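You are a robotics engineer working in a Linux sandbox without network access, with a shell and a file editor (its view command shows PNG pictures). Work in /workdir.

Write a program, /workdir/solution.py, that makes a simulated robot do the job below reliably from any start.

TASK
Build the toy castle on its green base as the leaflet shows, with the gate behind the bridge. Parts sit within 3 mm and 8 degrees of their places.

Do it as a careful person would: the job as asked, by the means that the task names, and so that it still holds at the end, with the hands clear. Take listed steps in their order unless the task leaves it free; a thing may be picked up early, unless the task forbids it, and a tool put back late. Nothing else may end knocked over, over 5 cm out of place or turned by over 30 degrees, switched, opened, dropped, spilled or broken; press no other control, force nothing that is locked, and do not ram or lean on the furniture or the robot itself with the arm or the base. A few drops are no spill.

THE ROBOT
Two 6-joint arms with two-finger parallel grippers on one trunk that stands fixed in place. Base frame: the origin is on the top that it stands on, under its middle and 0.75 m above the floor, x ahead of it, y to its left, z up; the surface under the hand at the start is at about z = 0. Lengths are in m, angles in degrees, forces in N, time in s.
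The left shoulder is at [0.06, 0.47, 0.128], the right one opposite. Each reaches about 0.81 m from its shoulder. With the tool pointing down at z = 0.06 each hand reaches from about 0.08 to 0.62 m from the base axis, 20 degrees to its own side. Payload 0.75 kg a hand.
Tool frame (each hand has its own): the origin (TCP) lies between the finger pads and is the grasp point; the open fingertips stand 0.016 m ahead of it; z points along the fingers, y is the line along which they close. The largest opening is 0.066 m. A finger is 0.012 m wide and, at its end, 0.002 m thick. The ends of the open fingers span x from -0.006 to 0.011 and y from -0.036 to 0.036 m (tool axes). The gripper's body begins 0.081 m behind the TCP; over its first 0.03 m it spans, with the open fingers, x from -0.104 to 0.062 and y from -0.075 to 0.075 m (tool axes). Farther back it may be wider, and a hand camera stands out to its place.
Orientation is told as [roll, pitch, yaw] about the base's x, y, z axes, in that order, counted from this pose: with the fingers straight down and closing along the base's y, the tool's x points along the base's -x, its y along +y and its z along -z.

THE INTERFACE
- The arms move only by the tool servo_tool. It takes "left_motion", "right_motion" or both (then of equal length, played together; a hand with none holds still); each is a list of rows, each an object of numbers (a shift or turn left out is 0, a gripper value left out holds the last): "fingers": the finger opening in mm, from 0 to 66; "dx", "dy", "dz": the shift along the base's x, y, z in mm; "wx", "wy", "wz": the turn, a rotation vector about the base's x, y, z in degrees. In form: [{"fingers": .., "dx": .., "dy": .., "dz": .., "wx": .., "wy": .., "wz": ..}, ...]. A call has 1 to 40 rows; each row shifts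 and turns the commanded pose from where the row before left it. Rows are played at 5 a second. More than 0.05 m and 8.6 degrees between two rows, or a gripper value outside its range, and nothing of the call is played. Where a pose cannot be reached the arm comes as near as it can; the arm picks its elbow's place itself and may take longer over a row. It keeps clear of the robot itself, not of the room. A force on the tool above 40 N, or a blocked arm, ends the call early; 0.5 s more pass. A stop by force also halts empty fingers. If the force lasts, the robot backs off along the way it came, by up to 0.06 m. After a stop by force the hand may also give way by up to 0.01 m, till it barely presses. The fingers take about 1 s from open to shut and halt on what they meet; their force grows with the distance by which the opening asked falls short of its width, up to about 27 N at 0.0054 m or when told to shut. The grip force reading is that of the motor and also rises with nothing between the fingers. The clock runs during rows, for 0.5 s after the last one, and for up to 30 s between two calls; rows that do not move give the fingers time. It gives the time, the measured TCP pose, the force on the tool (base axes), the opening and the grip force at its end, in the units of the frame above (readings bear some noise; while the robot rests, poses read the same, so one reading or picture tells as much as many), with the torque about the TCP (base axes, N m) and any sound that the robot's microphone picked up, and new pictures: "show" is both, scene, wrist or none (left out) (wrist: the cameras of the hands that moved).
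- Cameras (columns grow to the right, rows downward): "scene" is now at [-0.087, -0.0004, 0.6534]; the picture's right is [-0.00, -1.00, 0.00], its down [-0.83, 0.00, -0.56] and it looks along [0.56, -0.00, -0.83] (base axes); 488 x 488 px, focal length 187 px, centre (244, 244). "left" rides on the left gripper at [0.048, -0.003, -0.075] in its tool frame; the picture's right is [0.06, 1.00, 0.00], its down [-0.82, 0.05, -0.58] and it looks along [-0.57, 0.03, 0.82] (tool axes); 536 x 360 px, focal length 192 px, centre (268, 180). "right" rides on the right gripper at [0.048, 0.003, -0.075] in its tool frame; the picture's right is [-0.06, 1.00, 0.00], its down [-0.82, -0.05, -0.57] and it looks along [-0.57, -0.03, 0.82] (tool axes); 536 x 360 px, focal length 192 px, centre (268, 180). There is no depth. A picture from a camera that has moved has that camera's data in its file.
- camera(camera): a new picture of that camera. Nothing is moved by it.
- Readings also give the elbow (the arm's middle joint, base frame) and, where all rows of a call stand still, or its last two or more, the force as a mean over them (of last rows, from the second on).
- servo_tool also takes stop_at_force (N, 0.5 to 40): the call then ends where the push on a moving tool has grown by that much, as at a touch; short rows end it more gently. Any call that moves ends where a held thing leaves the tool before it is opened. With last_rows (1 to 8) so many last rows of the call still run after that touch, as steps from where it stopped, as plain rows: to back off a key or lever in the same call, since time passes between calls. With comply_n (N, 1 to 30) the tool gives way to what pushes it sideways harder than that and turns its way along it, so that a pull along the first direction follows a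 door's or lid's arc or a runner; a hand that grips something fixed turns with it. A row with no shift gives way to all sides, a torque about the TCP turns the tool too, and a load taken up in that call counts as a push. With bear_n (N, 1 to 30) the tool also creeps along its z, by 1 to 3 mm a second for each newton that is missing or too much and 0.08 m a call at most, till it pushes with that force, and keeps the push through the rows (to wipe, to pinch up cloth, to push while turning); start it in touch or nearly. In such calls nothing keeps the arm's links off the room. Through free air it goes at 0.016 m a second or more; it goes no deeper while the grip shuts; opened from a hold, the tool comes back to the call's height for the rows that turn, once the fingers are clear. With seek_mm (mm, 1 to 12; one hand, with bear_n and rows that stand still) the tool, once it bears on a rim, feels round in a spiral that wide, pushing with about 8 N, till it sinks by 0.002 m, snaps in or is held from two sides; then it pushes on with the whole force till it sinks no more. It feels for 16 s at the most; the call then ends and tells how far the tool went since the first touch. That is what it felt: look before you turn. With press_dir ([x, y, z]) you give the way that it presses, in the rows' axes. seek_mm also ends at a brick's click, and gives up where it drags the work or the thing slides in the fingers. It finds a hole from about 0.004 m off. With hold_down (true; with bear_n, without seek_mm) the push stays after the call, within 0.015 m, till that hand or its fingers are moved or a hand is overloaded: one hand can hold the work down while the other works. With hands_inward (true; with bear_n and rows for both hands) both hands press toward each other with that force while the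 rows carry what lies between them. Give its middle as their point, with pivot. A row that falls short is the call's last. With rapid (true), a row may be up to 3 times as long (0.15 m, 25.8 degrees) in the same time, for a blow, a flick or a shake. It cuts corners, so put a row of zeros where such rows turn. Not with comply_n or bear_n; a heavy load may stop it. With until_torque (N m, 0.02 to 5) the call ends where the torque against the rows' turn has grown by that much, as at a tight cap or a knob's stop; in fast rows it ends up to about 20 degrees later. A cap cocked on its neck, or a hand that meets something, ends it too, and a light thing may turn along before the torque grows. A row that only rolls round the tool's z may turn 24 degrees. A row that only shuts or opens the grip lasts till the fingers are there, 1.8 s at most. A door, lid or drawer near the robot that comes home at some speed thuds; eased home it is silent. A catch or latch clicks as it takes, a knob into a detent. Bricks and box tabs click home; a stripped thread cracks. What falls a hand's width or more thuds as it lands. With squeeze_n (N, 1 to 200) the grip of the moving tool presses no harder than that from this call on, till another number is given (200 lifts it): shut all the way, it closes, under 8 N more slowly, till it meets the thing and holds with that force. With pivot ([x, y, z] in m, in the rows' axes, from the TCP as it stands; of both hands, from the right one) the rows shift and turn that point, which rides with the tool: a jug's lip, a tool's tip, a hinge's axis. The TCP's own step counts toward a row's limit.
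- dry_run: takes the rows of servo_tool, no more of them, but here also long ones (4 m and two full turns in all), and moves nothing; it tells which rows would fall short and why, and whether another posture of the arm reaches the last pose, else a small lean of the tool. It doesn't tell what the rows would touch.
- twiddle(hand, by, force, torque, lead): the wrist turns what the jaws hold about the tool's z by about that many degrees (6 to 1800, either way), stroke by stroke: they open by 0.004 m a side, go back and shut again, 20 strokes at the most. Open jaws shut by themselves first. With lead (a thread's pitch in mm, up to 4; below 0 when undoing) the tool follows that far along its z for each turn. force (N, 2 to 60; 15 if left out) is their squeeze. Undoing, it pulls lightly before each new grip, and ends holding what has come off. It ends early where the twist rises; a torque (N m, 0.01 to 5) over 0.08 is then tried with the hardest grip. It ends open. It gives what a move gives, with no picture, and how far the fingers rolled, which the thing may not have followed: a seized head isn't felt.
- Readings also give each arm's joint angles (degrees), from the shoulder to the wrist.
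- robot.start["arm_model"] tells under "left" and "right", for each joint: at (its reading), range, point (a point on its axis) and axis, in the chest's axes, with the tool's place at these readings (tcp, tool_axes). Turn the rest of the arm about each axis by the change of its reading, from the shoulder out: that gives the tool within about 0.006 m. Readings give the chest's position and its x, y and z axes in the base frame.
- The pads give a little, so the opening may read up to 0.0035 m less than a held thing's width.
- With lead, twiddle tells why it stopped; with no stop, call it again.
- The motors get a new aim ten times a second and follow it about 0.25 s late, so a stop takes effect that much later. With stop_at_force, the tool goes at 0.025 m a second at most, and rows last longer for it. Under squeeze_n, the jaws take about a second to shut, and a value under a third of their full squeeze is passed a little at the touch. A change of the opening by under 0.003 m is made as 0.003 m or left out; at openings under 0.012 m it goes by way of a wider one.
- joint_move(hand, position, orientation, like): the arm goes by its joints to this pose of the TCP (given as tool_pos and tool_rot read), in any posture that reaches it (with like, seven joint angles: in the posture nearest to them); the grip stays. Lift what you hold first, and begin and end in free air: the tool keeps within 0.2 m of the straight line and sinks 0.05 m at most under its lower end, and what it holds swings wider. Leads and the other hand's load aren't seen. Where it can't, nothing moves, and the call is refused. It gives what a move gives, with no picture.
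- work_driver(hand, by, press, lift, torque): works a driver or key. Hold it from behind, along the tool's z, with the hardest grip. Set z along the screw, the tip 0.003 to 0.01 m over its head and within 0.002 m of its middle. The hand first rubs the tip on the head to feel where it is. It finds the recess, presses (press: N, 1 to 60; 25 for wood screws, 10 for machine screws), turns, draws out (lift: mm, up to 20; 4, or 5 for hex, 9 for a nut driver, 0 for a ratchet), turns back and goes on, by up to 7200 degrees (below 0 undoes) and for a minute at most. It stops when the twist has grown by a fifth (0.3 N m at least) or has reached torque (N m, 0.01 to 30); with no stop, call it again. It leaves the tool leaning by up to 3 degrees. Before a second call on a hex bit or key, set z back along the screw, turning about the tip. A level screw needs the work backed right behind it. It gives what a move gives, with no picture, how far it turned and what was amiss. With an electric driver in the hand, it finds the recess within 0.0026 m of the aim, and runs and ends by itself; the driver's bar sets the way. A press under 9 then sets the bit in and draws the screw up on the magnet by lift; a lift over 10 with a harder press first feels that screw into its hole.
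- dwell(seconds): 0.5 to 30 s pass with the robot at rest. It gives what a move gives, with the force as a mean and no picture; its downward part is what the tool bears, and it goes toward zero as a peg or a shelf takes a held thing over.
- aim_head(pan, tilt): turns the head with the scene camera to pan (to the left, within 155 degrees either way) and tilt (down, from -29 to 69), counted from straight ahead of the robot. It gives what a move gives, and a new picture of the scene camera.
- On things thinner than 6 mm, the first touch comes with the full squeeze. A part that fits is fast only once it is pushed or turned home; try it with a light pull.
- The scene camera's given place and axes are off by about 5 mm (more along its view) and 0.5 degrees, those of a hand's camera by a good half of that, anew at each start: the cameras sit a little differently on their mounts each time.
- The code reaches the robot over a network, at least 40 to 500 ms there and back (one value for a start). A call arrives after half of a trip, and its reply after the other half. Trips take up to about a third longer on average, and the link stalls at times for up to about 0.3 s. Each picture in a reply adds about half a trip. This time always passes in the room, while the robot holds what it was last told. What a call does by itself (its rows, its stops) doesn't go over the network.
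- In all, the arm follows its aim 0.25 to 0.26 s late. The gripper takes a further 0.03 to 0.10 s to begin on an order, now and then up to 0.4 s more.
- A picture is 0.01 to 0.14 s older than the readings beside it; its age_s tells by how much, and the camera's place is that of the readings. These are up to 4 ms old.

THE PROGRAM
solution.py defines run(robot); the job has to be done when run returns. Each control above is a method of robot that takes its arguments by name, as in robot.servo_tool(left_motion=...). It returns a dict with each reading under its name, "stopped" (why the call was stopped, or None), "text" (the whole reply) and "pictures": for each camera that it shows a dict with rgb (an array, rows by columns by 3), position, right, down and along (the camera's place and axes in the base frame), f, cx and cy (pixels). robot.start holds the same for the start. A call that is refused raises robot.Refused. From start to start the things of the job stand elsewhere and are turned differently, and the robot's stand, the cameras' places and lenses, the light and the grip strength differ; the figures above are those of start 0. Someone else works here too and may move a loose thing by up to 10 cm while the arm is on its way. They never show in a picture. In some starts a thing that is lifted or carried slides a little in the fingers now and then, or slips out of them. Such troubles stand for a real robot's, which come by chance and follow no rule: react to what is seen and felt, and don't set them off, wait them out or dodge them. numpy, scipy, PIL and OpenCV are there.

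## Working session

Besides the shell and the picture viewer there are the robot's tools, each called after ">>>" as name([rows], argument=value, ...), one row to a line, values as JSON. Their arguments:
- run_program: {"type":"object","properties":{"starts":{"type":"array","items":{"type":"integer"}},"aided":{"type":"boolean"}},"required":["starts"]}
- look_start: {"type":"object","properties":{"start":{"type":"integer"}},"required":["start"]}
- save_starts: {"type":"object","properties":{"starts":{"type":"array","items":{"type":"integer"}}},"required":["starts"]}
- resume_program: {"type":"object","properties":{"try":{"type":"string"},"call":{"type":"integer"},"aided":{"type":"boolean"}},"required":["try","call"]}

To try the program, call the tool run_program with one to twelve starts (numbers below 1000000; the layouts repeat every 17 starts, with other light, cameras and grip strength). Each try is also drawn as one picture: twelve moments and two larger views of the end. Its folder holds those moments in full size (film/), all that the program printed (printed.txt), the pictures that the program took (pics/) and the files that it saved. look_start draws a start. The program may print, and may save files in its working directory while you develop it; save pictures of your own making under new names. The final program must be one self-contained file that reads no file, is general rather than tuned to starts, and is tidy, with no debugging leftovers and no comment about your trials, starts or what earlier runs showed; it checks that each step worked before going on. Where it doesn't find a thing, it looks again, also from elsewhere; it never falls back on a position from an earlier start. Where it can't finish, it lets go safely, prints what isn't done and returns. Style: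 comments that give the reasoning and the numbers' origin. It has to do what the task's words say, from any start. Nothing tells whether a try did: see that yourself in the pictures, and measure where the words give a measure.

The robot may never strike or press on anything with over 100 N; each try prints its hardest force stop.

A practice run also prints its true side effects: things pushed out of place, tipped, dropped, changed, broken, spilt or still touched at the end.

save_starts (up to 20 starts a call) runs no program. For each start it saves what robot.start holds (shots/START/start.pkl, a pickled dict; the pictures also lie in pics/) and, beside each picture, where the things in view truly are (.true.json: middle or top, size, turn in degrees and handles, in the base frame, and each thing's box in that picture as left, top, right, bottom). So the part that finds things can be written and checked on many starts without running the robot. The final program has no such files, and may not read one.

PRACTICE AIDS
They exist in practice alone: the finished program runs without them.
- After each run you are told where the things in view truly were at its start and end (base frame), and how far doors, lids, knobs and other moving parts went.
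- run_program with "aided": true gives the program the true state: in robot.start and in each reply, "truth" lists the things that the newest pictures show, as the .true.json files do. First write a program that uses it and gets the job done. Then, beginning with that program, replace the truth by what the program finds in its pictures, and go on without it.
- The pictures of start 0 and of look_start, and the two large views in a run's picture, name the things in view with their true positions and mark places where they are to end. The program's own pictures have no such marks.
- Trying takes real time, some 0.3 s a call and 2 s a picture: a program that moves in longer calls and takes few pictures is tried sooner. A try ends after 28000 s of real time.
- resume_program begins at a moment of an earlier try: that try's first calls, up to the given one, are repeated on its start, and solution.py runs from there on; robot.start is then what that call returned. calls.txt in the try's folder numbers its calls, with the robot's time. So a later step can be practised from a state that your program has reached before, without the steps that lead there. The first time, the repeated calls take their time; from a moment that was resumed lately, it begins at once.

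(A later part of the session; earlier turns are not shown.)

```bash
cd /workdir && cat src/h_job.py
```

```text
from g_plan import *  #DEV


# ---------------------------------------------------------------------------------------------
# The job.
# ---------------------------------------------------------------------------------------------

class Place:
    """Where a part belongs, in the base's frame, and the heights over that at which it has to find
    a peg or a slot. `on` are the places that hold it."""

    def __init__(self, kind, T, entries, on=()):
        self.kind, self.T, self.entries, self.on = kind, T, entries, on
        self.part = None


def leaflet_steps():
    """The leaflet's steps 2 to 9. Within a step, what is farthest from the hand goes in first."""
    def storey(kind, height, entry, under):
        return {a: Place(kind, pose(polar(STUD_CIRCLE, a, height), yaw=a + 180), [entry], under and [under[a]])
                for a in (0, 240, 120)}

    def wall(kind, a, b):
        return Place(kind, pose((towers[a].T[:3, 3] + towers[b].T[:3, 3]) / 2, yaw=(a + b) / 2 + 90),
                     [TOWER_SHOULDER, 55.3], [towers[a], towers[b]])

    towers = storey("tower", PLATE, 12.1, ())
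    turrets = storey("turret", PLATE + TOWER_SHOULDER, 8.2, towers)
    roofs = storey("roof", PLATE + TOWER_SHOULDER + TURRET_CAP, 24, turrets)
    keep = Place("keep", pose((0, 0, PLATE)), [14.2])
    return [*towers.values(), wall("gate", 120, 240), wall("battlement", 240, 0), wall("battlement", 0, 120), keep,
            Place("bridge", pose((np.mean(PINS), 0, PLATE)), [10]), *turrets.values(),
            Place("flag", pose((0, 0, PLATE + KEEP_CAP), yaw=-90), [12.1], [keep]), roofs[120], roofs[0], roofs[240]]


# Views of the table for the left hand, mirrored for the right: x, y, heading and pitch. They are
# high enough to pass over any part, and turn the wrist enough to tell its joints' zeros apart.
VIEWPOINTS = [(300, 110, -60, 10), (220, 120, 5, 0), (400, 230, -10, 0), (260, 290, 40, -10),
              (140, 220, -20, -10), (330, 400, -100, -5), (290, 250, -140, 5)]
SQUEEZE = 20.0  # N: many times a part's weight, and far from harming it
TRIES, PATIENCE, STEPS = 10, 6, 80


def hand_pose(arm, x, y, z, heading=0, pitch=0):
    return pose((x, arm.sign * y, z), turn(0, 0, arm.sign * heading) @ turn(0, -pitch, 0) @ DOWN)


class Job:
    def __init__(self, robot):
        self.scene, self.places = Scene(robot), leaflet_steps()
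        self.planner = Planner(self.scene)
        self.arms = self.scene.arms
        self.chance = np.random.default_rng(0)

    # Getting about

    def travel(self, arm, goal):
        for other in self.arms:
            if other is not arm:
                self.park(other)
        self.cross(arm, goal)

    def cross(self, arm, goal):
        """Rise into the open and go over to the goal, or to where it is open above the goal."""
        obstacles = self.scene.obstacles(arm) + self.scene.halos()
        start = in_the_open(arm, arm.T, obstacles)
        if start[2, 3] > arm.T[2, 3]:
            arm.glide(start, 12)
        arm.follow(route(arm, in_the_open(arm, goal, obstacles), obstacles))

    def park(self, arm):
        home = hand_pose(arm, 250, 420, 270)
        if norm(offset(arm.T, home)) > 40:
            self.cross(arm, home)
            arm.anchor()

    # Looking

    def viewpoints(self):
        return [(arm, hand_pose(arm, x, y, 235, heading, pitch)) for arm in self.arms for x, y, heading, pitch in VIEWPOINTS]

    def viewpoints_round(self, point):
        """Up to four poses from which a hand's camera sees this point between the fingers."""
        found = []
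        for arm in sorted(self.arms, key=lambda arm: norm(arm.shoulder - point)):
            for swing in (0, 60, -60):
                heading = yaw_of((point - arm.shoulder)[:, None]) + swing
                R = turn(0, 0, heading) @ turn(0, -15, 0) @ DOWN
                T = pose(point + polar(-125, heading, max(120, 200 - point[2])), R)
                if arm.spare(arm.joints_for(T)) > 4:
                    found.append((arm, T))
        return found[:4]

    def tour(self, viewpoints, touched=None):
        """Look from each of these poses that can be reached."""
        for arm, T in viewpoints:
            try:
                self.travel(arm, T)
            except Trouble as trouble:
                print(f"A viewpoint is left out: {trouble}.")
            else:
                if arm.opening < WIDEST - 4:
                    arm.set_fingers(WIDEST)
                yield arm, *self.scene.look(arm, touched)

    def survey(self):
        """Both hands go over their halves of the table. That also teaches them their flaws."""
        self.scene.find_base()
        for arm, view, _ in self.tour(self.viewpoints()):
            self.scene.find(arm, view, lying=False)

    def hunt(self):
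        """Look for what is missing: round where it last was, then all over from other poses."""
        scene = self.scene
        near = [viewpoint for part in scene.lost for viewpoint in self.viewpoints_round(part.middle() * [1, 1, 0])]
        far = [(arm, nudge(self.chance.normal(0, (20, 20, 5, 0, 0, 12)), T[:3, 3]) @ T) for arm, T in self.viewpoints()]
        if scene.lost:
            far.sort(key=lambda viewpoint: norm(viewpoint[1][:2, 3] - scene.lost[0].T[:2, 3]))
        for arm, view, _ in self.tour(near + far):
            scene.find(arm, view, lying=True)
            if not scene.missing():
                return
        raise Trouble(f"not to be found: {', '.join(scene.missing())}")

    # Places

    def sits_well(self, place):
        """Whether the part is within the task's 3 mm and 8 degrees, less the doubt in the pictures."""
        goal = self.scene.base.T @ place.T
        errors = [offset(goal @ twin, place.part.T) for twin in twins(place.kind)]
        trace("  sits", place.kind, min(errors, key=lambda error: norm(error[3:])), versus(place.part), versus(self.scene.base))  #DEV
        return norm(errors[0][:3]) < 2.7 and min(norm(error[3:]) for error in errors) < 6.5

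    def confirm(self, place, arm):
        """See that a part sits in its place, from here or else from other sides. If it does not, it
        is a loose part again."""
        scene, part = self.scene, place.part
        touched = {part: spread((1.5, 1.5, 0.05, 0.05, 0.05, 3))}
        looks = itertools.chain([(arm, *scene.look(arm, touched))], self.tour(self.viewpoints_round(part.middle()), touched))
        for arm, view, qualities in looks:
            if qualities.get(part, 0) > 0.55 and self.sits_well(place):
                return
        place.part = part.parent = None
        if not pin_down(view, part, [part], scene.obstacles(arm), spread((3, 3, 5, 5, 5, 5)), least=0.6):
            scene.forget(part)
        raise Trouble(f"a {part.kind} is not in its place")

    def inspect(self):
        """Look at the castle from both sides, and more closely at what does not show well."""
        scene, best = self.scene, collections.Counter()
        viewpoints = self.viewpoints_round(carry(scene.base.T, 50 * UP))
        for arm, _, qualities in self.tour(dict(reversed(viewpoints)).items()):
            best |= qualities
        for place in self.places:
            if place.part and not (best[place.part] > 0.55 and self.sits_well(place)):
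                trace("  inspect", place.kind, best[place.part])  #DEV
                self.confirm(place, arm)

    def seat(self, place):
        """The pose to aim at. Pegs and slots have about 1 mm of play, so it follows the parts that
        hold it, as far as it must. Towers use theirs to make room for the walls."""
        T = self.scene.base.T @ place.T
        under = [holder.part.T if holder.part else self.seat(holder) for holder in place.on]
        if place.kind == "tower":
            return T @ pose((-0.8, 0, 0))
        if len(under) == 2:
            slots = [min((carry(tower, polar(29, a)) for a in (-30, 30)), key=lambda p: norm(p - T[:3, 3])) for tower in under]
            along = (slots[0] - slots[1]) * np.sign((slots[0] - slots[1]) @ T[:3, 0])
            return pose([*((slots[0] + slots[1]) / 2)[:2], T[2, 3]], yaw=np.degrees(np.arctan2(along[1], along[0])))
        if under:
            aside = (under[0][:3, 3] - T[:3, 3]) * [1, 1, 0]
            twist = offset(T, under[0])[5] / 2 if place.kind == "turret" else 0
            return shifted(T, aside - unit(aside) * min(norm(aside), 0.5)) @ pose(yaw=twist)
        return T

    # Handling

    def take(self, move):
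        """Come up to the part with a look at each stage, shut the fingers on it and lift it."""
        scene, arm, part, grip = self.scene, move.arm, move.part, grips(move.part.kind)[move.grip]
        expected = part.T
        self.travel(arm, backed(part.T @ grip.T, grip.back))
        arm.set_fingers(grip.width + WIDER)
        if arm.miss(backed(part.T @ grip.T, grip.back)) > 15:
            scene.look(arm)
        for distance in (grip.back, 0):
            others = [body for body in scene.standing() if body is not part]
            if scene.missing() or norm(offset(expected, part.T)) > 12 or clearance(arm.parts(part.T @ grip.T, arm.opening), others) < 1.5:
                raise Trouble(f"things are not where they were, near the {part.kind}")
            arm.glide(backed(part.T @ grip.T, distance), 15)
            view, qualities = scene.look(arm)
            if part in scene.parts and (qualities.get(part, 0) < 0.45 or tint_of(part, view, others) < 0.25):
                scene.forget(part)
            trace("  tint", tint_of(part, view, others))  #DEV
        if part not in scene.parts:
            raise Trouble(f"the {part.kind} is not between the fingers")
        arm.settle(part.T @ grip.T, 1.2)
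        trace(" grasp error", offset(arm.T, part.T @ grip.T), versus(part))  #DEV
        arm.set_fingers(0, squeeze_n=SQUEEZE)
        trace(" closed", arm.opening, grip.width, arm.squeeze)  #DEV
        if not -4.5 < arm.opening - grip.width < 2.5:
            arm.set_fingers(grip.width + WIDER)
            arm.glide(backed(arm.T, grip.back), 15)
            raise Trouble(f"the fingers have not shut on the {part.kind} as they should")
        # The pads have centred and squared it; along them it is where it was seen.
        off = offset(np.eye(4), inverse(arm.T) @ part.T @ grip.T) * [1, 0, 1, 0, 1, part.kind == "flag"]
        part.T, part.parent = arm.T @ as_pose(off) @ inverse(grip.T), arm
        arm.held, arm.grip = part, move.grip
        arm.glide(shifted(arm.T, 30 * UP), 10)

    def put(self, arm, seat, entries):
        """Lower the held part to the pose that seat() gives, and let go of it there. The arm is soft:
        where the part lands on a rim, it stays behind its command and presses with only 2 to 4 N."""
        part, scene, hover = arm.held, self.scene, entries[0] + 4

        def above(height):
            return shifted(seat(), height * UP + aside) @ inverse(part.T) @ arm.T

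        def look():
            qualities = scene.look(arm, {scene.base: spread((1.5, 1.5, 0.02, 0.02, 0.02, 0.7))} if attempt else None)[1]
            if qualities.get(part, 0) < 0.42:
                raise Trouble(f"the {part.kind} is not in the fingers as it was")
            if entries[0] and qualities.get(scene.base, 1) < 0.42:
                raise Trouble("the base is not where it was")

        def reaches(height):
            arm.glide(above(height), 4, free=False)
            trace(" down to", height, "left", offset(arm.T, above(height)))  #DEV
            return arm.T[2, 3] - above(height)[2, 3] < 3.5

        def is_at(height):
            look()
            error = offset(shifted(seat(), height * UP), part.T)
            trace(" is at", height, error)  #DEV
            return error[2] < 3.5 and norm(error[3:5]) < 3

        attempt, aside = 0, np.zeros(3)
        self.travel(arm, above(hover + 15))
        look()
        for attempt in range(TRIES):
            # The pictures may be off by a few tenths of a mm, so later tries scatter a little.
            aside = self.chance.normal(0, 0.08 * attempt, 3) * [1, 1, 0]
            others = [body for body in scene.standing() if body is not part]
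            if min(clearance(arm.parts(above(height), arm.opening + RELEASE), others) for height in (0, hover / 2)) < 0.5:
                raise Trouble(f"the {part.kind} has slid too far in the fingers")
            arm.glide(above(hover), 10)
            for _ in range(3):
                look()
                trace(" hover error", offset(part.T, shifted(seat(), hover * UP)))  #DEV
                near = arm.miss(above(hover)) < 3
                arm.settle(above(hover), 0.9, carry(inverse(arm.T), part.T[:3, 3]))
                if near:
                    break
            trace(" entry error", offset(part.T, shifted(seat(), hover * UP)))  #DEV
            stages = [entry - 7 for entry in entries if entry > 20]
            if all(map(reaches, stages)) and (len(stages) < 2 or is_at(stages[-1])) and reaches(0) and is_at(0):
                break
            arm.glide(above(hover + 8), 10, free=False)
        else:
            raise Trouble(f"the {part.kind} does not go in")
        back = TIP[2] - carry(inverse(arm.T) @ part.T, part.shape.corners)[:, 2].min() + 20
        arm.set_fingers(arm.opening + RELEASE + 1)
        part.parent = arm.held = None
        # It drops the last bit and stands level.
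        goal = seat()
        part.T = pose([*part.T[:2, 3], goal[2, 3]], turn(0, 0, offset(goal, part.T)[5]) @ goal[:3, :3])
        arm.glide(backed(arm.T, max(back, 55)), 15)

    def set_down(self, arm, T):
        part = arm.held
        self.put(arm, lambda: T, [0])
        self.scene.look(arm, {part: 2 * self.scene.doubt(part)})

    def choose(self, place):
        """The next move toward filling this place, and whether it ends there. Like parts are
        shared out among the places that are left so that all of them come easiest."""
        scene, planner = self.scene, self.planner
        places = [other for other in self.places if other.kind == place.kind and not other.part]
        starts = [Stand(scene, part, part.T) for part in scene.parts if part.kind == place.kind and not part.parent]
        ends = [[Stand(scene, starts[0].part, self.seat(other) @ twin, other.entries[0] + 20, RELEASE)
                 for twin in twins(place.kind)] for other in places]
        moves = [[planner.move(start, stands) for stands in ends] for start in starts]
        costs = [[min(move.cost, 15) if lean_of(start.T) < 20 else 15 for move in row] for start, row in zip(starts, moves)]
        shares = itertools.permutations(range(len(starts)))
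        first = min(shares, key=lambda share: sum(costs[n][m] for m, n in enumerate(share[:len(places)])))[0]
        if costs[first][0] < 15:
            return moves[first][0], True
        return planner.detour(starts[first], ends[0]), False

    def fill(self, place):
        """One move toward filling this place."""
        move, direct = self.choose(place)
        if move.cost == np.inf:
            raise Trouble(f"no way is found to take a {place.kind}")
        arm, part = move.arm, move.part
        trace("MOVE", place.kind, arm.side, "direct" if direct else "detour", f"cost {move.cost:.1f}", "from", part.T[:3, 3], "to", move.goal[:3, 3], "pitch", np.degrees(np.arcsin(-(move.goal @ grips(part.kind)[move.grip].T)[2, :2])))  #DEV
        twin = inverse(self.seat(place)) @ move.goal
        self.planner.tried[part, arm, move.grip] += 1
        self.take(move)
        if direct:
            self.put(arm, lambda: self.seat(place) @ twin, place.entries)
            part.parent, place.part = self.scene.base, part
            self.confirm(place, arm)
        else:
            self.set_down(arm, move.goal)

    # The whole

    def free_hands(self):
        """Set down what is held, or note that it has slipped out, and take both hands aside."""
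        for arm in self.arms:
            if arm.held:
                arm.set_fingers(0, squeeze_n=SQUEEZE)
                if arm.opening < 1:
                    self.scene.forget(arm.held)
                    arm.held = None
                else:
                    self.set_down(arm, self.planner.resting_place(arm))
        for arm in sorted(self.arms, key=lambda arm: abs(arm.T[1, 3])):
            self.park(arm)

    def step(self, shaken):
        """Do the next thing that is to be done. Returns whether there was any."""
        scene = self.scene
        if shaken:
            self.free_hands()
            if scene.base:
                scene.follow_base()
            else:
                self.survey()
        if scene.missing():
            self.hunt()
        DEV["snapshot"](self)  #DEV
        if place := next((place for place in self.places if not place.part), None):
            self.fill(place)
        else:
            self.inspect()
            self.free_hands()
        return bool(place)

    def build(self):
        for arm in self.arms:
            arm.anchor()
        self.finish()

    def finish(self, shaken=True):
        troubles = 0
        for _ in range(STEPS):
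            try:
                if not self.step(shaken):
                    print("The castle is built.")
                    return
                shaken = False
            except Trouble as trouble:
                print(f"Trouble: {trouble}.")
                trace("TROUBLE", trouble)  #DEV
                shaken, troubles = True, troubles + 1
                if troubles > PATIENCE:
                    break
        with contextlib.suppress(Trouble):
            self.free_hands()
        print("Not done:", ", ".join(place.kind for place in self.places if not place.part) or "the last check")


def run(robot):
    Job(robot).build()
```

```bash
cd /workdir && cat src/a_geom.py src/b_shapes.py
```

```text
import collections
import contextlib
import functools
import itertools

import cv2
import numpy as np
from scipy.linalg import block_diag
from scipy.spatial import ConvexHull, cKDTree
from scipy.spatial.transform import Rotation

# ---------------------------------------------------------------------------------------------
# Poses. Lengths are in mm and angles in degrees throughout; a pose is a 4 x 4 matrix.
# ---------------------------------------------------------------------------------------------

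UP = np.array([0.0, 0.0, 1.0])


def turn(*rotvec):
    """Rotation matrix of a rotation vector."""
    return cv2.Rodrigues(np.radians(np.array(rotvec, float).reshape(3)))[0]


def rotvec(R):
    return np.degrees(Rotation.from_matrix(R[:3, :3]).as_rotvec())


def pose(p=(0, 0, 0), R=None, yaw=0.0):
    T = np.eye(4)
    T[:3, :3] = turn(0, 0, yaw) if R is None else R
    T[:3, 3] = p
    return T


def as_pose(six):
    return pose(six[:3], turn(six[3:]))


def inverse(T):
    return pose(-T[:3, :3].T @ T[:3, 3], T[:3, :3].T)


def carry(T, points):
    return np.asarray(points, float) @ T[:3, :3].T + T[:3, 3]


def shifted(T, shift):
    return pose(T[:3, 3] + shift, T[:3, :3])


def nudge(step, pivot):
    """The motion that turns by step[3:] about the pivot and then shifts by step[:3]."""
    R = turn(step[3:])
    return pose(pivot + step[:3] - R @ pivot, R)


def offset(A, B):
    """Shift and turn that lead from pose A to pose B, as six numbers."""
    return np.r_[B[:3, 3] - A[:3, 3], rotvec(B[:3, :3] @ A[:3, :3].T)]


def between(A, B, share):
    return nudge(share * offset(A, B), A[:3, 3]) @ A


def norm(v):
    return float(np.linalg.norm(v))


def unit(v):
    return v / np.maximum(np.linalg.norm(v, axis=-1, keepdims=True), 1e-9)


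def yaw_of(T):
    return float(np.degrees(np.arctan2(T[1, 0], T[0, 0])))


def lean_of(T):
    return float(np.degrees(np.arccos(np.clip(T[2, 2], -1, 1))))


def grid(*axes):
    return np.array(list(itertools.product(*axes)), float)


def span(half, step):
    return np.arange(-(half // step), half // step + 1) * step


# ---------------------------------------------------------------------------------------------
# Shapes: unions of convex solids, with points along their edges to look for in the pictures.
# ---------------------------------------------------------------------------------------------

class Solid:
    """Convex hull of some corners. Edges bent by less than `smooth` only show as its outline."""

    def __init__(self, corners, smooth=0.0):
        self.corners, self.smooth = np.asarray(corners, float), smooth
        planes = []
        for plane in ConvexHull(self.corners).equations:
            if not any(np.allclose(plane, known, atol=1e-5) for known in planes):
                planes.append(plane)
        self.planes = np.array(planes)
        self.middle = (self.corners.min(0) + self.corners.max(0)) / 2
        self.radius = np.linalg.norm(self.corners - self.middle, axis=1).max()

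    def distance(self, points):
        """Signed distance, exact in front of a face and a little short near edges."""
        return (points @ self.planes[:, :3].T + self.planes[:, 3]).max(-1)

    def edges(self):
        on = np.abs(self.corners @ self.planes[:, :3].T + self.planes[:, 3]) < 1e-4
        for i, j in itertools.combinations(range(len(self.corners)), 2):
            faces = np.flatnonzero(on[i] & on[j])
            if len(faces) == 2:
                left, right = self.planes[faces, :3]
                soft = left @ right > np.cos(np.radians(self.smooth))
                yield self.corners[i], self.corners[j], left, right, soft


class Shape:
    """Solids plus painted lines (start, end, normal of the face that bears them)."""

    def __init__(self, solids, lines=(), spacing=2.0):
        self.solids = solids
        lines = np.array(lines, float).reshape(-1, 3, 3)
        self.corners = np.vstack([s.corners for s in solids] or list(lines[:, :2]))
        self.middle = (self.corners.min(0) + self.corners.max(0)) / 2
        self.radius = np.linalg.norm(self.corners - self.middle, axis=1).max()
        edges = [edge for solid in solids for edge in solid.edges()]
        edges += [(a, b, n, n, False) for a, b, n in lines]
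        rows = []
        for k, (a, b, left, right, soft) in enumerate(edges):
            count = max(1, round(norm(b - a) / spacing))
            for share in (np.arange(count) + 0.5) / count:
                rows.append([*(a + share * (b - a)), *(b - a) / count, *left, *right, soft, k])
        rows = np.array(rows)
        # Probe a small circle round each point. Where solids meet flush, or the point is buried,
        # there is no edge to see; elsewhere the free probes tell the way out of the material.
        along = unit(rows[:, 3:6])
        angles = np.radians(np.arange(24) * 15 + 4)[:, None, None]
        circle = np.cos(angles) * rows[:, 6:9] + np.sin(angles) * np.cross(along, rows[:, 6:9])
        free = self.distance(rows[:, :3] + 0.1 * circle) > 0
        painted = (rows[:, 6:9] == rows[:, 9:12]).all(1)
        real = (free.sum(0) > 1) & ((free.sum(0) != 12) | painted)
        rows = rows[real]
        self.points, self.steps = rows[:, :3], rows[:, 3:6]
        self.left, self.right = rows[:, 6:9], rows[:, 9:12]
        self.soft, self.edge = rows[:, 12] > 0, rows[:, 13].astype(int)
        self.out = unit((circle * free[..., None]).sum(0) + 1e-3 * circle[0])[real]
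        # A thinner set of points for clearances, and some inside for the colour and the balance.
        skin = np.vstack([self.corners, self.points])
        self.skin = skin[np.unique(skin // 4, axis=0, return_index=True)[1]]
        cloud = np.random.default_rng(0).uniform(self.corners.min(0), self.corners.max(0), (4000, 3))
        self.inside = cloud[self.distance(cloud) < 0]

    def distance(self, points):
        distance = np.full(points.shape[:-1], np.inf)
        for solid in self.solids:
            distance = np.minimum(distance, solid.distance(points))
        return distance

    def blocks(self, eye, rays):
        """Which of the lines from the eye to eye + ray meet the shape."""
        blocked = np.zeros(len(rays), bool)
        ways = unit(rays)
        for solid in self.solids:
            to = solid.middle - eye
            near = np.flatnonzero(to @ to - np.maximum(ways @ to, 0) ** 2 < solid.radius ** 2)
            if near.size:
                rate = rays[near] @ solid.planes[:, :3].T
                rate[rate == 0] = 1e-12
                t = -(solid.planes[:, :3] @ eye + solid.planes[:, 3]) / rate
                blocked[near] |= np.where(rate < 0, t, 0).max(1) < np.where(rate > 0, t, 1).min(1, initial=1)
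        return blocked


def rings(levels, sides, at=(0, 0)):
    """Corners of regular polygons given as (z, width); the first corner points along x."""
    angles = np.arange(sides) * 2 * np.pi / sides
    stretch = 1 / np.cos(np.pi / 6) if sides == 6 else 1.0  # hexagons are measured across flats
    return [(at[0] + stretch * width / 2 * np.cos(a), at[1] + stretch * width / 2 * np.sin(a), z)
            for z, width in levels for a in angles]


def hexagon(*levels, at=(0, 0)):
    return Solid(rings(levels, 6, at))


def cylinder(*levels, at=(0, 0)):
    return Solid(rings(levels, 16, at), 30)


def box(xs, ys, zs):
    return Solid(grid(xs, ys, zs))


def polyline(points, normal):
    return [(a, b, normal) for a, b in zip(points[:-1], points[1:])]
import os, time, pickle  #DEV
np.set_printoptions(precision=2, suppress=True, linewidth=170)  #DEV
DEV = {"call": 0, "time": 0.0, "truth": [], "snapshot": lambda job: None}  #DEV
def trace(*words, level=1):  #DEV
    if os.environ.get("TRACE") is None: print(f"{DEV['call']:4d} {DEV['time']:6.1f}", *words, file=open("trace.txt", "a")) if level < 3 else None  #DEV
    elif level <= int(os.environ["TRACE"]): print(f"{DEV['call']:4d}", *words)  #DEV
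def versus(thing):  #DEV
    ts = [T for k, T in DEV["truth"] if k == thing.kind]  #DEV
    if not ts: return ""  #DEV
    T = min(ts, key=lambda T: norm(T[:3, 3] - thing.T[:3, 3]))  #DEV
    m = {"gate": 180, "battlement": 180, "bridge": 180, "keep": 60, "turret": 60, "roof": 60}.get(thing.kind, 360)  #DEV
    return "(%.1f %.1f %.1f | %.1f)" % (*(thing.T[:3, 3] - T[:3, 3]), (yaw_of(thing.T) - yaw_of(T) + m / 2) % m - m / 2)  #DEV
from a_geom import *  #DEV


# ---------------------------------------------------------------------------------------------
# The kit, measured from close pictures to about 0.3 mm. Each part stands on z = 0 of its frame.
# ---------------------------------------------------------------------------------------------

PLATE, STUD_CIRCLE, PINS = 12.0, 85.0, (-65.0, -95.0)
TOWER_SHOULDER, TURRET_CAP, KEEP_CAP = 61.8, 45.0, 127.9


def polar(radius, angle, z=0.0):
    return turn(0, 0, angle) @ [radius, 0, z]


def loop(points, normal):
    return polyline([*points, points[0]], normal)


def mouth(width, sides=6):
    return loop(rings([(0, width)], sides), -UP)


def windows(radius, half, sill, spring):
    arch = [(half * np.cos(a), spring + half * np.sin(a)) for a in np.radians(np.arange(0, 181, 45))]
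    return [line for R in (turn(0, 0, a) for a in range(30, 360, 60))
            for line in loop([R @ [radius, y, z] for y, z in [(half, sill), *arch, (-half, sill)]], R[:, 0])]


def base_shape():
    """x points to the rear stud; sand, moat and path are painted on."""
    plate = [turn(0, 0, a) @ [half, side * (half * np.tan(np.pi / 6) - 4), z]
             for z, half in ((0, 125.6), (PLATE - 0.6, 125.6), (PLATE, 125.0))
             for a in range(0, 360, 60) for side in (-1, 1)]
    solids = [Solid(plate, 35), hexagon((PLATE, 26.6), (23.9, 26.6), (26.2, 23))]
    solids += [hexagon((PLATE, 44.6), (21.85, 44.6), (24.1, 40.8), at=polar(STUD_CIRCLE, a))
               for a in (0, 120, 240)]
    solids += [cylinder((PLATE, 5.7), (20.5, 5.7), (22, 3.4), at=(x, 0)) for x in PINS]
    lines = loop([polar(STUD_CIRCLE, a, PLATE) for a in (0, 120, 240)], UP)
    lines += [((x, -y, PLATE), (x, y, PLATE), UP) for x, y in ((-61.3, 70), (-94.3, 80))]
    lines += polyline([(x, y, PLATE) for x, y in ((-123, 20.3), (-97.7, 20.3), (-97.7, -20.3), (-123, -20.3))], UP)
    return Shape(solids, lines)


def tower_shape():
    """x points between the two slots, which is toward the castle's middle."""
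    solids = [hexagon((0, 52.1), (TOWER_SHOULDER, 52.1)),
              hexagon((TOWER_SHOULDER, 44.75), (67.8, 44.75), (70, 40.9))]
    solids += [Solid([turn(0, 0, a) @ [x, side * y, z] for x in (25.5, 32.8) for y in (6.7, 9.5) for z in (0, 55.3)])
               for a in (-30, 30) for side in (-1, 1)]
    return Shape(solids, mouth(46.8))


def wall_shape(arch):
    thick = (-5.9, 5.9)
    solids = [box((x - 6, x + 6), thick, (50, 58)) for x in (-30.4, -10.15, 10.15, 30.4)]
    if not arch:
        return Shape(solids + [box((-47, 47), thick, (0, 50))])
    for side in (-1, 1):
        haunch = ((16.5, 23.8), (16.5, 50), (4.3, 50), (4.3, 35.8))
        solids += [box((side * 16.5, side * 47), thick, (0, 50)),
                   Solid([(side * x, y, z) for x, z in haunch for y in thick])]
    return Shape(solids + [box((-4.3, 4.3), thick, (35.8, 50))])


def bridge_shape():
    solids = [box((-28, 28), (-18.3, 18.3), (0, 5.2))]
    solids += [box((-28, 28), (side * 18.3, side * 21.8), (0, 17.3)) for side in (-1, 1)]
    return Shape(solids, [line for x in (-15, 15) for z, normal in ((5.2, UP), (0, -UP))
                          for line in loop(rings([(z, 7.7)], 12, (x, 0)), normal)])


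def leaflet_shape():
    """A board that leans back by 30 degrees, with the rules between its panels."""
    R = turn(0, 30, 0)
    rules = [((-208, z), (208, z)) for z in (7, 97, 184, 270)] + [((y, 97), (y, 270)) for y in (-103, 0, 103)]
    return Shape([Solid(grid((0, 1), (-211, 211), (0, 302)) @ R.T)],
                 [(R @ [0, *a], R @ [0, *b], -R[:, 0]) for a, b in rules], 5.0)


SHAPES = {
    "leaflet": leaflet_shape(),
    "base": base_shape(),
    "tower": tower_shape(),
    "gate": wall_shape(arch=True),
    "battlement": wall_shape(arch=False),
    "bridge": bridge_shape(),
    "keep": Shape([hexagon((0, 34.2), (118.9, 34.2)), hexagon((118.9, 40.2), (KEEP_CAP, 40.2)),
                   cylinder((KEEP_CAP, 6), (137, 6), (140, 3.4))],
                  windows(17.1, 2.25, 93.4, 108.5) + mouth(28.7)),
    "turret": Shape([hexagon((0, 52.2), (39.9, 52.2)), hexagon((39.9, 56.1), (TURRET_CAP, 56.1)),
                     cylinder((TURRET_CAP, 13.7), (67.8, 13.7), (69, 11.2))],
                    windows(26.1, 3.9, 9.9, 23.2) + mouth(46.8)),
    "flag": Shape([cylinder((0, 23.2), (3.2, 23.2)), cylinder((3.2, 14.5), (17.9, 14.5)),
                   cylinder((17.9, 4.75), (70, 4.75)),
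                   Solid([(x, y, z) for x, z in ((1.5, 48), (1.5, 67.7), (30, 58.2)) for y in (-0.6, 0.6)])],
                  mouth(7.2, 12), 1.0),
    "roof": Shape([hexagon((0, 70.4), (99, 4))]),
}

# The smallest turn about its own axis that leaves each thing as it was.
REPEAT = {"leaflet": 360, "base": 360, "tower": 360, "gate": 180, "battlement": 180, "bridge": 180,
          "keep": 60, "turret": 60, "flag": 360, "roof": 60}
FACINGS = {"base": 6, "tower": 6, "flag": 12}  # turns that are tried where they look nearly alike

# Colours against the bare table, as logarithms of brightness, red / green and green / blue: the
# middle and the spread. Seen like that, they hardly change with the light or the camera.
TINTS = {"leaflet": ((-0.3, 0, 0), (1, 0.3, 0.3)),
         "base": ((-0.7, -0.6, 0.55), (0.5, 0.25, 0.25)),
         "tower": ((-0.9, -0.06, -0.04), (0.5, 0.06, 0.06)),
         "gate": ((-0.55, 0.12, 0.3), (0.45, 0.08, 0.12)),
         "battlement": ((-0.8, -0.05, -0.04), (0.45, 0.06, 0.06)),
         "bridge": ((-1.3, 0.3, 0.26), (0.6, 0.13, 0.15)),
         "keep": ((-0.3, 0, 0.04), (0.45, 0.05, 0.05)),
         "turret": ((-0.3, 0.02, 0.17), (0.5, 0.06, 0.06)),
         "flag": ((-1.0, 0.85, 0.08), (0.6, 0.4, 0.2)),
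         "roof": ((-1.45, 0.31, 0.06), (0.5, 0.12, 0.09))}


# ---------------------------------------------------------------------------------------------
# The robot. The fingers are given shut, in the tool's axes; each moves by half the opening.
# ---------------------------------------------------------------------------------------------

def finger_edges(side):
    """The edges that stand out against the table in the hand's own picture."""
    ends = [((-1.8, 0.1, 16.3), (-22.1, 5.7, -40)), ((8.1, 0.1, 16.3), (-1.8, 0.1, 16.3)),
            ((8.1, 1.9, 16.3), (16.2, 19.5, -24.4)), ((24.4, 9, -43.1), (24.4, 22, -43.1))]
    return Shape([], [(*np.multiply(pair, [1, side, 1]), (1, 0, 0)) for pair in ends], 1.0)


def finger_shape(side):
    blade = [(x, y, 16.3) for x in (-1.8, 8.1) for y in (0.1, 1.9)]
    blade += [(-25, 6.5, -48), (21, 5, -38), (19, 25, -37), (-24, 26, -48)]
    return Shape([Solid(np.multiply(blade, [1, side, 1])),
                  box((-24, 24.6), (side * 5.6, side * 27), (-43, -56)),
                  box((-20, 19), (side * 6, side * 36), (-56, -81))], spacing=6.0)


FINGER_EDGES = {side: finger_edges(side) for side in (1, -1)}
FINGERS = {side: finger_shape(side) for side in (1, -1)}
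TIP = np.array([3.0, 0.0, 15.0])  # the pads lean inward, so they bear at their very ends

# Within its stated bounds the gripper's body is a cross, as the other hand's camera shows: the
# fingers' rail, a camera on either side of it, and the wrist behind.
GRIPPER = Shape([box((-28, 26), (-76, 76), (-73, -112)), box((26, 64), (-17, 17), (-68, -125)),
                 box((-45, -28), (-32, 32), (-76, -112)), box((-106, -28), (-27, 27), (-88, -145)),
                 box((-48, 48), (-42, 42), (-112, -235))], spacing=6.0)
FOREARM = Shape([box((-38, 38), (-38, 38), (0, -300))], spacing=10.0)
PEDESTAL = Shape([cylinder((0, 235), (22, 235)), cylinder((22, 150), (170, 150))], spacing=10.0)
CAMERA_POST = Shape([cylinder((0, 108), (25, 108)), cylinder((25, 70), (560, 70))], spacing=10.0)
```

```bash
cd /workdir && cat src/c_vision.py src/d_search.py
```

```text
from b_shapes import *  #DEV


# ---------------------------------------------------------------------------------------------
# Vision: poses are found by laying the shapes' edges on the edges in the pictures.
# ---------------------------------------------------------------------------------------------

class Body:
    """Something with a pose: a part, a hand or a camera. It moves along with its parent."""

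    def __init__(self, T, shape=None, parent=None):
        self.T, self.shape, self.parent = T, shape, parent
        self.bounded = self.box = None

    def line(self):
        return [self] + (self.parent.line() if self.parent else [])

    def middle(self):
        return carry(self.T, self.shape.middle) if self.shape else self.T[:3, 3]

    def blocks(self, eye, rays):
        """Which of the lines from the eye to eye + ray meet this body."""
        to = self.middle() - eye
        if not len(rays) or to @ to - max((unit(rays) @ to).max(), 0) ** 2 > self.shape.radius ** 2:
            return np.zeros(len(rays), bool)
        return self.shape.blocks(carry(inverse(self.T), eye), rays @ self.T[:3, :3])

    def bounds(self):
        if self.bounded is not self.T:
            corners = carry(self.T, self.shape.corners)
            self.bounded, self.box = self.T, (corners.min(0), corners.max(0))
        return self.box

    def lowest(self):
        return self.bounds()[0][2]

    def gap(self, other):
        """Clearance to another body, as far as it is under 25 mm."""
        gap = 25.0
        low = np.maximum(self.bounds()[0], other.bounds()[0]) - gap
        high = np.minimum(self.bounds()[1], other.bounds()[1]) + gap
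        if (low + gap < high).all():
            for a, b in ((self, other), (other, self)):
                points = carry(a.T, a.shape.skin)
                points = points[((points > low) & (points < high)).all(1)]
                gap = b.shape.distance(carry(inverse(b.T), points)).min(initial=gap)
        return gap


class Thing(Body):
    """Its parent is the base once it is built in, and the arm while it is held."""

    def __init__(self, kind, T):
        super().__init__(T, SHAPES[kind])
        self.kind, self.votes = kind, np.zeros(FACINGS.get(kind, 0))


class View(Body):
    """A picture and the pose of the camera that took it."""

    def __init__(self, picture, T, parent=None):
        super().__init__(T, None, parent)
        self.rgb = picture["rgb"].astype(np.float32)
        self.f = picture["f"]
        self.centre = np.array([picture["cx"], picture["cy"]]) - 0.5  # pixel middles are whole
        self.hidden = np.zeros(self.rgb.shape[:2], bool)
        self.smooth = cv2.GaussianBlur(self.rgb, (0, 0), 0.6)
        self.slopes = [cv2.Scharr(self.smooth, -1, *order) / 32 for order in ((1, 0), (0, 1))]
        # Slope of an edge that is just clearly there: the grain plus 2 % of the brightness.
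        self.faint = 2.0 + 0.02 * cv2.blur(self.rgb.mean(2), (5, 5))
        self.maps = {}

    def pixels(self, local):
        """Pixels of points given in the camera's axes."""
        return self.centre + self.f * local[..., :2] / np.maximum(local[..., 2:], 1.0)

    def index(self, pixels):
        """Row and column of each pixel, and whether it is in the picture and not hidden."""
        height, width = self.hidden.shape
        column = np.clip(pixels[..., 0] + 0.5, 0, width - 1).astype(int)
        row = np.clip(pixels[..., 1] + 0.5, 0, height - 1).astype(int)
        inside = (column > 2) & (column < width - 3) & (row > 2) & (row < height - 3)
        return row, column, inside & ~self.hidden[row, column]

    def locate(self, points):
        return self.index(self.pixels(carry(inverse(self.T), points)))

    def share(self, body):
        """How much of the body is in the picture."""
        return self.locate(carry(body.T, body.shape.skin))[2].mean()

    def cover(self, bodies, margin):
        """The pixels that these bodies cover, and `margin` more round them."""
        cover = np.zeros(self.hidden.shape, np.uint8)
        for body in bodies:
            for solid in body.shape.solids:
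                local = carry(inverse(self.T) @ body.T, solid.corners)
                front, back = local[local[:, 2] >= 5], local[local[:, 2] < 5]
                cut = [a + (b - a) * (a[2] - 5) / (a[2] - b[2]) for a in front for b in back]
                if len(front):
                    outline = self.pixels(np.vstack([front, *cut])).round().astype(np.int32)
                    cv2.fillConvexPoly(cover, cv2.convexHull(outline), 1)
        return cv2.dilate(cover, np.ones((2 * margin + 1,) * 2, np.uint8)) > 0

    def edge_points(self, body, blockers, spacing=3.0):
        """The points on the body's edges that this camera sees, about `spacing` pixels apart: their
        numbers in the shape, their pixels, the edges' normals and the length that each stands for."""
        shape = body.shape
        to_camera = inverse(self.T) @ body.T
        sight = shape.points - inverse(to_camera)[:3, 3]
        left, right = (np.einsum("ij,ij->i", sight, side) < 0 for side in (shape.left, shape.right))
        local = carry(to_camera, shape.points)
        pixels = self.pixels(local)
        ids = np.flatnonzero(np.where(shape.soft, left ^ right, left | right) & self.index(pixels)[2] & (local[:, 2] > 15))
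        along = self.pixels(local[ids] + shape.steps[ids] @ to_camera[:3, :3].T) - pixels[ids]
        length = np.linalg.norm(along, axis=1)
        thin = np.diff(np.cumsum(length) // spacing, prepend=-1) > 0
        ids, along, length = ids[thin], along[thin], np.maximum(length[thin], spacing)
        rays = carry(body.T, shape.points[ids] + 0.15 * shape.out[ids]) - self.T[:3, 3]
        seen = np.ones(len(ids), bool)
        for blocker in blockers if len(ids) else ():
            seen[seen] = ~blocker.blocks(self.T[:3, 3], rays[seen])
        return ids[seen], pixels[ids[seen]], unit(along[seen, ::-1] * [-1, 1]), length[seen]

    def edges_near(self, pixels, normals, reach):
        """For each point the four clearest edges along its normal: distances and clearness (0..1)."""
        step = max(0.5, reach / 10)
        ts = np.arange(-reach - step, reach + 1.5 * step, step)
        line = pixels[:, None] + ts[:, None] * normals[:, None]
        across = along = 0
        for aside in (-1.5, 0, 1.5):
            at = (line + aside * (normals[:, ::-1] * [-1, 1])[:, None]).astype(np.float32)
            gx, gy = (cv2.remap(s, at, None, cv2.INTER_CUBIC) / 3 for s in self.slopes)
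            across = across + gx * normals[:, :1, None] + gy * normals[:, 1:, None]
            along = along + gy * normals[:, :1, None] - gx * normals[:, 1:, None]
        across, along = np.linalg.norm(across, axis=2), np.linalg.norm(along, axis=2)
        before, here, after = across[:, :-2], across[:, 1:-1], across[:, 2:]
        row, column, usable = self.index(line[:, 1:-1])
        peak = (here > before) & (here >= after) & (here > 2 * along[:, 1:-1]) & usable
        place = ts[1:-1] + step * (after - before) / np.maximum(4 * here - 2 * before - 2 * after, 1e-6)
        # A sharpened picture has a halo beside each edge: a peak next to a far higher one is not real.
        crest = cv2.dilate(across, np.ones((1, 2 * round(2.5 / step) + 1), np.uint8))[:, 1:-1]
        clear = here ** 2 / (here ** 2 + self.faint[row, column] ** 2)
        clear *= peak * np.minimum(1, 2 * here / (crest + 1e-6)) ** 2
        best = np.argsort(-clear, axis=1)[:, :4]
        return np.take_along_axis(place * peak, best, 1), np.take_along_axis(clear, best, 1)

    def edge_map(self, spread):
        """For eight directions, how near each pixel is to a clear edge of that direction (0..1)."""
        if spread not in self.maps:
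            gx, gy = self.slopes
            xx, yy, xy = (cv2.blur((a * b).sum(2), (3, 3)) for a, b in ((gx, gx), (gy, gy), (gx, gy)))
            power = np.hypot(xx - yy, 2 * xy)
            angle = np.arctan2(2 * xy, xx - yy)
            clear = power / (power + 4 * self.faint ** 2) * ~self.hidden
            layers = [clear * np.maximum(np.cos(angle - k * np.pi / 4), 0) ** 2 for k in range(8)]
            layers = [cv2.dilate(layer.astype(np.float32), np.ones((spread, spread), np.uint8)) for layer in layers]
            self.maps[spread] = np.array([cv2.GaussianBlur(layer, (0, 0), 0.3 * spread) for layer in layers], np.float16)
        return self.maps[spread]

    def edge_values(self, local, normals, spread):
        """How well each edge point (camera axes) lies on an edge, and where it is in the picture."""
        layer = np.rint(np.arctan2(normals[:, 1], normals[:, 0]) * 8 / np.pi).astype(int) % 8
        row, column, usable = self.index(self.pixels(local))
        return self.edge_map(spread)[layer, row, column].astype(np.float32), row, column, usable

    def tint_map(self, kind):
        """How well each pixel's colour suits this kind of thing (0..1)."""
        if "tints" not in self.maps:
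            log = np.log(self.smooth + 4)
            tints = np.dstack([log.mean(2), log[..., 0] - log[..., 1], log[..., 1] - log[..., 2]])
            # The table is the brighter half of what is nearly colourless in the working area.
            row, column, usable = self.locate(grid(np.arange(40, 500, 10), span(540, 10), [0]))
            table = tints[row[usable], column[usable]]
            table = table[np.abs(table[:, 1:] - [0.04, 0.1]).max(1) < 0.18]
            if len(table) < 20:
                table = tints.reshape(-1, 3)
            self.maps["tints"] = tints - np.median(table[table[:, 0] >= np.median(table[:, 0])], 0) + [0.05, 0, 0]
        if kind not in self.maps:
            middle, spread = TINTS[kind]
            self.maps[kind] = (1 / (1 + ((((self.maps["tints"] - middle) / spread) ** 2).sum(2) / 2.5) ** 2)).astype(np.float16)
        return self.maps[kind]


class Match:
    """The bodies' edge points in one view, each with the picture's edges near it."""

    def __init__(self, view, bodies, blockers, reach):
        self.view, self.bodies = view, bodies
        found = [view.edge_points(body, blockers) for body in bodies]
        self.owner = np.concatenate([np.full(len(f[0]), k) for k, f in enumerate(found)])
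        self.ids, self.pixels, self.normals, self.length = map(np.concatenate, zip(*found))
        self.places, self.clear = np.zeros((2, 0, 4))
        self.trust = np.ones(len(self.ids))
        if not len(self.ids):
            return
        self.places, self.clear = view.edges_near(self.pixels, self.normals, reach)
        # Edges that run side by side (the two rims of a chamfer) melt into one in the picture.
        # Trust those less, and leave an edge in the picture to the model's edge nearest to it.
        a, b = cKDTree(self.pixels).query_pairs(5.0, output_type="ndarray").T
        a, b = np.r_[a, b], np.r_[b, a]
        gap = ((self.pixels[b] - self.pixels[a]) * self.normals[a]).sum(1)
        beside = (np.abs((self.normals[a] * self.normals[b]).sum(1)) > 0.9) & (np.abs(gap) > 0.4)
        room = np.full((2, len(self.ids)), 9.0)
        np.minimum.at(room, ((gap[beside] > 0).astype(int), a[beside]), np.abs(gap[beside]))
        self.trust = np.clip(room.min(0) / 4, 0.3, 1) ** 2
        if reach <= 2.5:
            self.clear *= (self.places > -room[0, :, None] / 2 - 0.2) & (self.places < room[1, :, None] / 2 + 0.2)

    def misses(self, tolerance):
        """At the present poses: the points, how far each is from its best edge, the belief in that
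        pairing, and how the miss grows as the point moves."""
        points = np.vstack([carry(body.T, body.shape.points[self.ids[self.owner == k]])
                            for k, body in enumerate(self.bodies)])
        local = carry(inverse(self.view.T), points)
        moved = ((self.view.pixels(local) - self.pixels) * self.normals).sum(1)
        miss = moved[:, None] - self.places
        belief = self.clear / (1 + (miss / tolerance) ** 2) ** 2
        best = belief.argmax(1)[:, None]
        miss, belief = (np.take_along_axis(x, best, 1)[:, 0] for x in (miss, belief))
        slope = np.c_[self.normals, -(self.normals * local[:, :2]).sum(1) / local[:, 2]]
        return points, miss, belief, slope * self.view.f / local[:, 2:] @ self.view.T[:3, :3].T


class Fit:
    """Moves what is in `free` until the bodies' edges lie on those of the pictures.

    `free` maps a body, a hand or a view to the doubt in its pose against its parent: a covariance
    or six deviations (three shifts, three turns, base axes). `others` only hide things or ride
    along. Each stage looks for edges within a narrower reach (pixels)."""

    def __init__(self, views, bodies, free, others=(), reaches=(6, 3.5, 2, 2)):
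        blockers = list(dict.fromkeys([*bodies, *others]))
        self.movers = list(free)
        self.riders = {link for body in [*views, *blockers] for link in body.line()}
        self.prior = block_diag(*(np.linalg.inv(doubt) if np.ndim(doubt) == 2 else np.diag(np.power(doubt, -2.0))
                                  for doubt in free.values()))
        self.gone = np.zeros(len(self.prior))
        for reach in reaches:
            self.matches = [Match(view, bodies, blockers, reach) for view in views]
            for _ in range(4):
                self.improve(max(0.7, reach * 0.4))
        self.tally = {body: np.zeros(2) for body in bodies}
        for match in self.matches:
            weight = match.length * match.trust
            good = weight * np.minimum(1, 1.5 * match.misses(1.2)[2])
            for k, body in enumerate(bodies):
                self.tally[body] += good[match.owner == k].sum(), weight[match.owner == k].sum()

    def rows(self, match, points, slope):
        """How each miss grows with each mover's six numbers."""
        J = np.zeros((len(points), len(self.prior)))
        for k, mover in enumerate(self.movers):
            carried = np.array([mover in body.line() for body in match.bodies], float)
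            sign = carried[match.owner] - (mover in match.view.line())
            lever = np.radians(np.cross(points - mover.middle(), slope))
            J[:, 6 * k:6 * k + 6] = sign[:, None] * np.c_[slope, lever]
        return J

    def improve(self, tolerance):
        self.information, pull = self.prior, self.prior @ self.gone
        for match in self.matches:
            points, miss, belief, slope = match.misses(tolerance)
            # Errors are alike along an edge: 20 pixels of it count as one reading, good to 0.25.
            weight = belief * match.trust * match.length / 20 / 0.25 ** 2
            J = self.rows(match, points, slope)
            self.information = self.information + J.T @ (J * weight[:, None])
            pull = pull + J.T @ (weight * miss)
        step = -np.linalg.solve(self.information, pull)
        self.gone += step
        motions = {m: nudge(s, m.middle()) for m, s in zip(self.movers, step.reshape(-1, 6))}
        for rider in self.riders:
            for link in rider.line():
                if link in motions:
                    rider.T = motions[link] @ rider.T

    def doubt(self, mover):
        k = 6 * self.movers.index(mover)
        return np.linalg.inv(self.information)[k:k + 6, k:k + 6]

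    def seen(self, body):
        """Length of the body's edges that should be in sight, in pixels."""
        return self.tally.get(body, (0, 0))[1]

    def shows(self, thing):
        """Whether that is enough to judge by. The flag is small, but nothing else is as red."""
        return self.seen(thing) > (35 if thing.kind == "flag" else 70)

    def quality(self, body):
        """Share of them that was found: 0.6 to 0.9 for a true pose, under 0.45 for a false one."""
        return self.tally.get(body, (0, 0))[0] / max(self.seen(body), 1.0)

    def evidence(self, body):
        return (self.quality(body) - 0.45) * self.seen(body)


def peaks(options, scores, apart, count):
    """Numbers of the best options, no two of them nearer than `apart`."""
    chosen, scores = [], np.array(scores, float)
    while len(chosen) < count and scores.max(initial=-np.inf) > -np.inf:
        chosen.append(scores.argmax())
        scores[np.linalg.norm(options - options[chosen[-1]], axis=1) < apart] = -np.inf
    return chosen


def likely_steps(view, bodies, blockers, steps, pivot, spread=5, count=3):
    """Of many motions of the bodies (six numbers each, base axes, about the pivot), the few that
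    lay their edges best on the picture's."""
    found = [(body, *view.edge_points(body, blockers, 5.0)) for body in bodies]
    points = np.vstack([carry(body.T, body.shape.points[ids]) for body, ids, *_ in found])
    if len(points) < 10:
        return []
    some = np.unique(np.linspace(0, len(points) - 1, 160).astype(int))
    points, normals = points[some], np.vstack([f[3] for f in found])[some]
    turns = view.T[:3, :3].T @ Rotation.from_rotvec(steps[:, 3:], degrees=True).as_matrix()
    shifts = carry(inverse(view.T), pivot + steps[:, :3])
    local = (points - pivot).astype(np.float32) @ turns.transpose(0, 2, 1).astype(np.float32) + shifts[:, None].astype(np.float32)
    values, _, _, usable = view.edge_values(local, normals, spread)
    where = view.pixels(local[:, ::20]).reshape(len(steps), -1)
    apart = 1.2 * spread * np.sqrt(where.shape[1] / 2)
    return [nudge(steps[k], pivot) for k in peaks(where, np.where(usable, values, 0.25).mean(1), apart, count)]
from c_vision import *  #DEV


# ---------------------------------------------------------------------------------------------
# Finding things whose place is not known.
# ---------------------------------------------------------------------------------------------

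CELL = 55.0  # within this width a thing shows nearly the same edges
SPOTS = grid(span(CELL / 2, 5), span(CELL / 2, 5), [0]).astype(np.float32)
STANDING = (3, 3, 0.05, 0.05, 0.05, 4)  # doubts in the pose of a thing that stands on a level top
LYING = (3, 3, 2, 4, 4, 4)


def twins(kind):
    return [pose(yaw=yaw) for yaw in range(0, 360, REPEAT[kind])]


def upright(kind):
    """Poses to try for a standing thing. Which of its six corners is which is settled afterwards."""
    if kind == "leaflet":
        return [pose(yaw=yaw) for yaw in span(18, 3)]
    whole, step = {"base": (60, 4), "tower": (60, 10), "flag": (360, 20)}.get(kind, (REPEAT[kind], 10))
    return [pose(yaw=yaw) for yaw in range(0, whole, step)]


@functools.cache
def rests(kind):
    """The other ways in which it can lie: on each side of its hull that has its middle over it."""
    shape = SHAPES[kind]
    hull, middle = Solid(shape.corners), shape.inside.mean(0)
    downs, found = [-UP], []
    for plane in sorted(hull.planes, key=lambda p: -(p[:3] @ middle + p[3])):
        down, height = plane[:3], -(plane[:3] @ middle + plane[3])
        new = all(down @ twin[:3, :3] @ known < 0.97 for known in downs for twin in twins(kind))
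        if new and hull.distance(middle + height * down) < 0.01:
            downs.append(down)
            R = Rotation.align_vectors([-UP], [down])[0].as_matrix()
            found.append(pose(height * UP - R @ middle, R))
    return found


def toppled(kind):
    return [pose(yaw=yaw) @ rest for rest in rests(kind) for yaw in range(0, 360, 12)]


def cells(xs, ys, z=0.0):
    return grid(np.arange(xs[0], xs[1] + 1, CELL), np.arange(ys[0], ys[1] + 1, CELL), [z])


def score_cell(kind, cell, postures, view, taken):
    """The best spot in this cell for each posture, by colour and by edges: (score, pose)."""
    shape, far = SHAPES[kind], norm(view.T[:3, 3] - cell)

    def tint(points):
        row, column, usable = view.locate(points)
        usable &= ~taken[row, column]
        return (view.tint_map(kind)[row, column] * usable).sum(-1, float) / (usable.sum(-1) + 0.2 * points.shape[-2])

    if tint((cell + SPOTS[::2, None] + np.outer([4, 20, 45], UP))[:, :, None]).max() < 0.3:
        return []
    found = []
    for posture in postures:
        body = Body(shifted(posture, cell), shape)
        tints = tint(carry(body.T, shape.inside[:24]) + SPOTS[:, None])
        good = np.flatnonzero(tints > 0.35)
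        if len(good):
            ids, _, normals, _ = view.edge_points(body, (), 4.0)
            points = carry(inverse(view.T) @ body.T, shape.points[ids]).astype(np.float32)
            blur = 3 if far > 350 else 5 if far > 190 else 9  # about what 5 mm look like from there
            values, row, column, usable = view.edge_values(points + (SPOTS[good] @ view.T[:3, :3])[:, None], normals, blur)
            usable &= ~taken[row, column]
            scores = (values * usable).sum(1) / (usable.sum(1) + 15) * np.sqrt(tints[good])
            found.append((scores.max(), shifted(body.T, SPOTS[good[scores.argmax()]])))
    return found


def face(thing, view, others, doubt):
    """Little tells which way round a tower, the base or the flag is, so each picture has a vote."""
    start, tries = thing.T, []
    for k in range(len(thing.votes)):
        thing.T = start @ pose(yaw=360 * k / len(thing.votes))
        thing.votes[k] += Fit([view], [thing], {thing: doubt}, others, (2.5, 2)).evidence(thing)
        tries.append(thing.T)
    best = thing.votes.argmax()
    thing.T, thing.votes = tries[best], np.roll(thing.votes, -best)


def tint_of(thing, view, others):
    """How well the colours suit a thing at its pose."""
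    points = carry(thing.T, thing.shape.inside[:150])
    row, column, usable = view.locate(points)
    for other in others:
        if other is not thing and other.shape is not SHAPES["base"]:  # things may lie on the base
            usable &= ~other.blocks(view.T[:3, 3], points - view.T[:3, 3])
    return view.tint_map(thing.kind)[row[usable], column[usable]].sum(dtype=float) / max(usable.sum(), 1)


def search(kind, count, view, where, postures, others, doubt=STANDING):
    """Things of this kind in the cells `where`, apart from the known `others`: (merit, thing).
    A thing that the picture's border cuts is easily mistaken, so it is left to another picture."""
    taken = view.cover([body for body in others if body.shape is not SHAPES["base"]], 1)
    guesses = [guess for cell in where for guess in score_cell(kind, cell, postures, view, taken)]
    guesses = sorted((guess for guess in guesses if guess[0] > 0.2), key=lambda guess: -guess[0])[:300]
    guesses = [(score, T) for score, T in guesses if view.share(Body(T, SHAPES[kind])) > 0.7]
    marks = np.array([[*carry(T, SHAPES[kind].middle), *(25 * T[:3, 2])] for _, T in guesses])
    found = []
    for k in peaks(marks, [score for score, _ in guesses], 10, 2 * count + 4):
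        thing = Thing(kind, guesses[k][1])
        fit = Fit([view], [thing], {thing: doubt}, others, (6, 4, 2.5, 2))
        if kind in FACINGS and fit.quality(thing) > 0.35:
            face(thing, view, others, doubt)
            fit = Fit([view], [thing], {thing: doubt}, others, (3, 2))
        tint = tint_of(thing, view, others)
        trace("   cand", kind, round(guesses[k][0], 2), thing.T[:3, 3].round(), round(yaw_of(thing.T)), round(lean_of(thing.T)), f"q {fit.quality(thing):.2f} seen {fit.seen(thing):.0f} tint {tint:.2f}", level=3)  #DEV
        if fit.quality(thing) > 0.57 and fit.shows(thing) and tint > 0.55:
            found.append((fit.evidence(thing) * tint, thing))
    return sorted(found, key=lambda pair: -pair[0])
```

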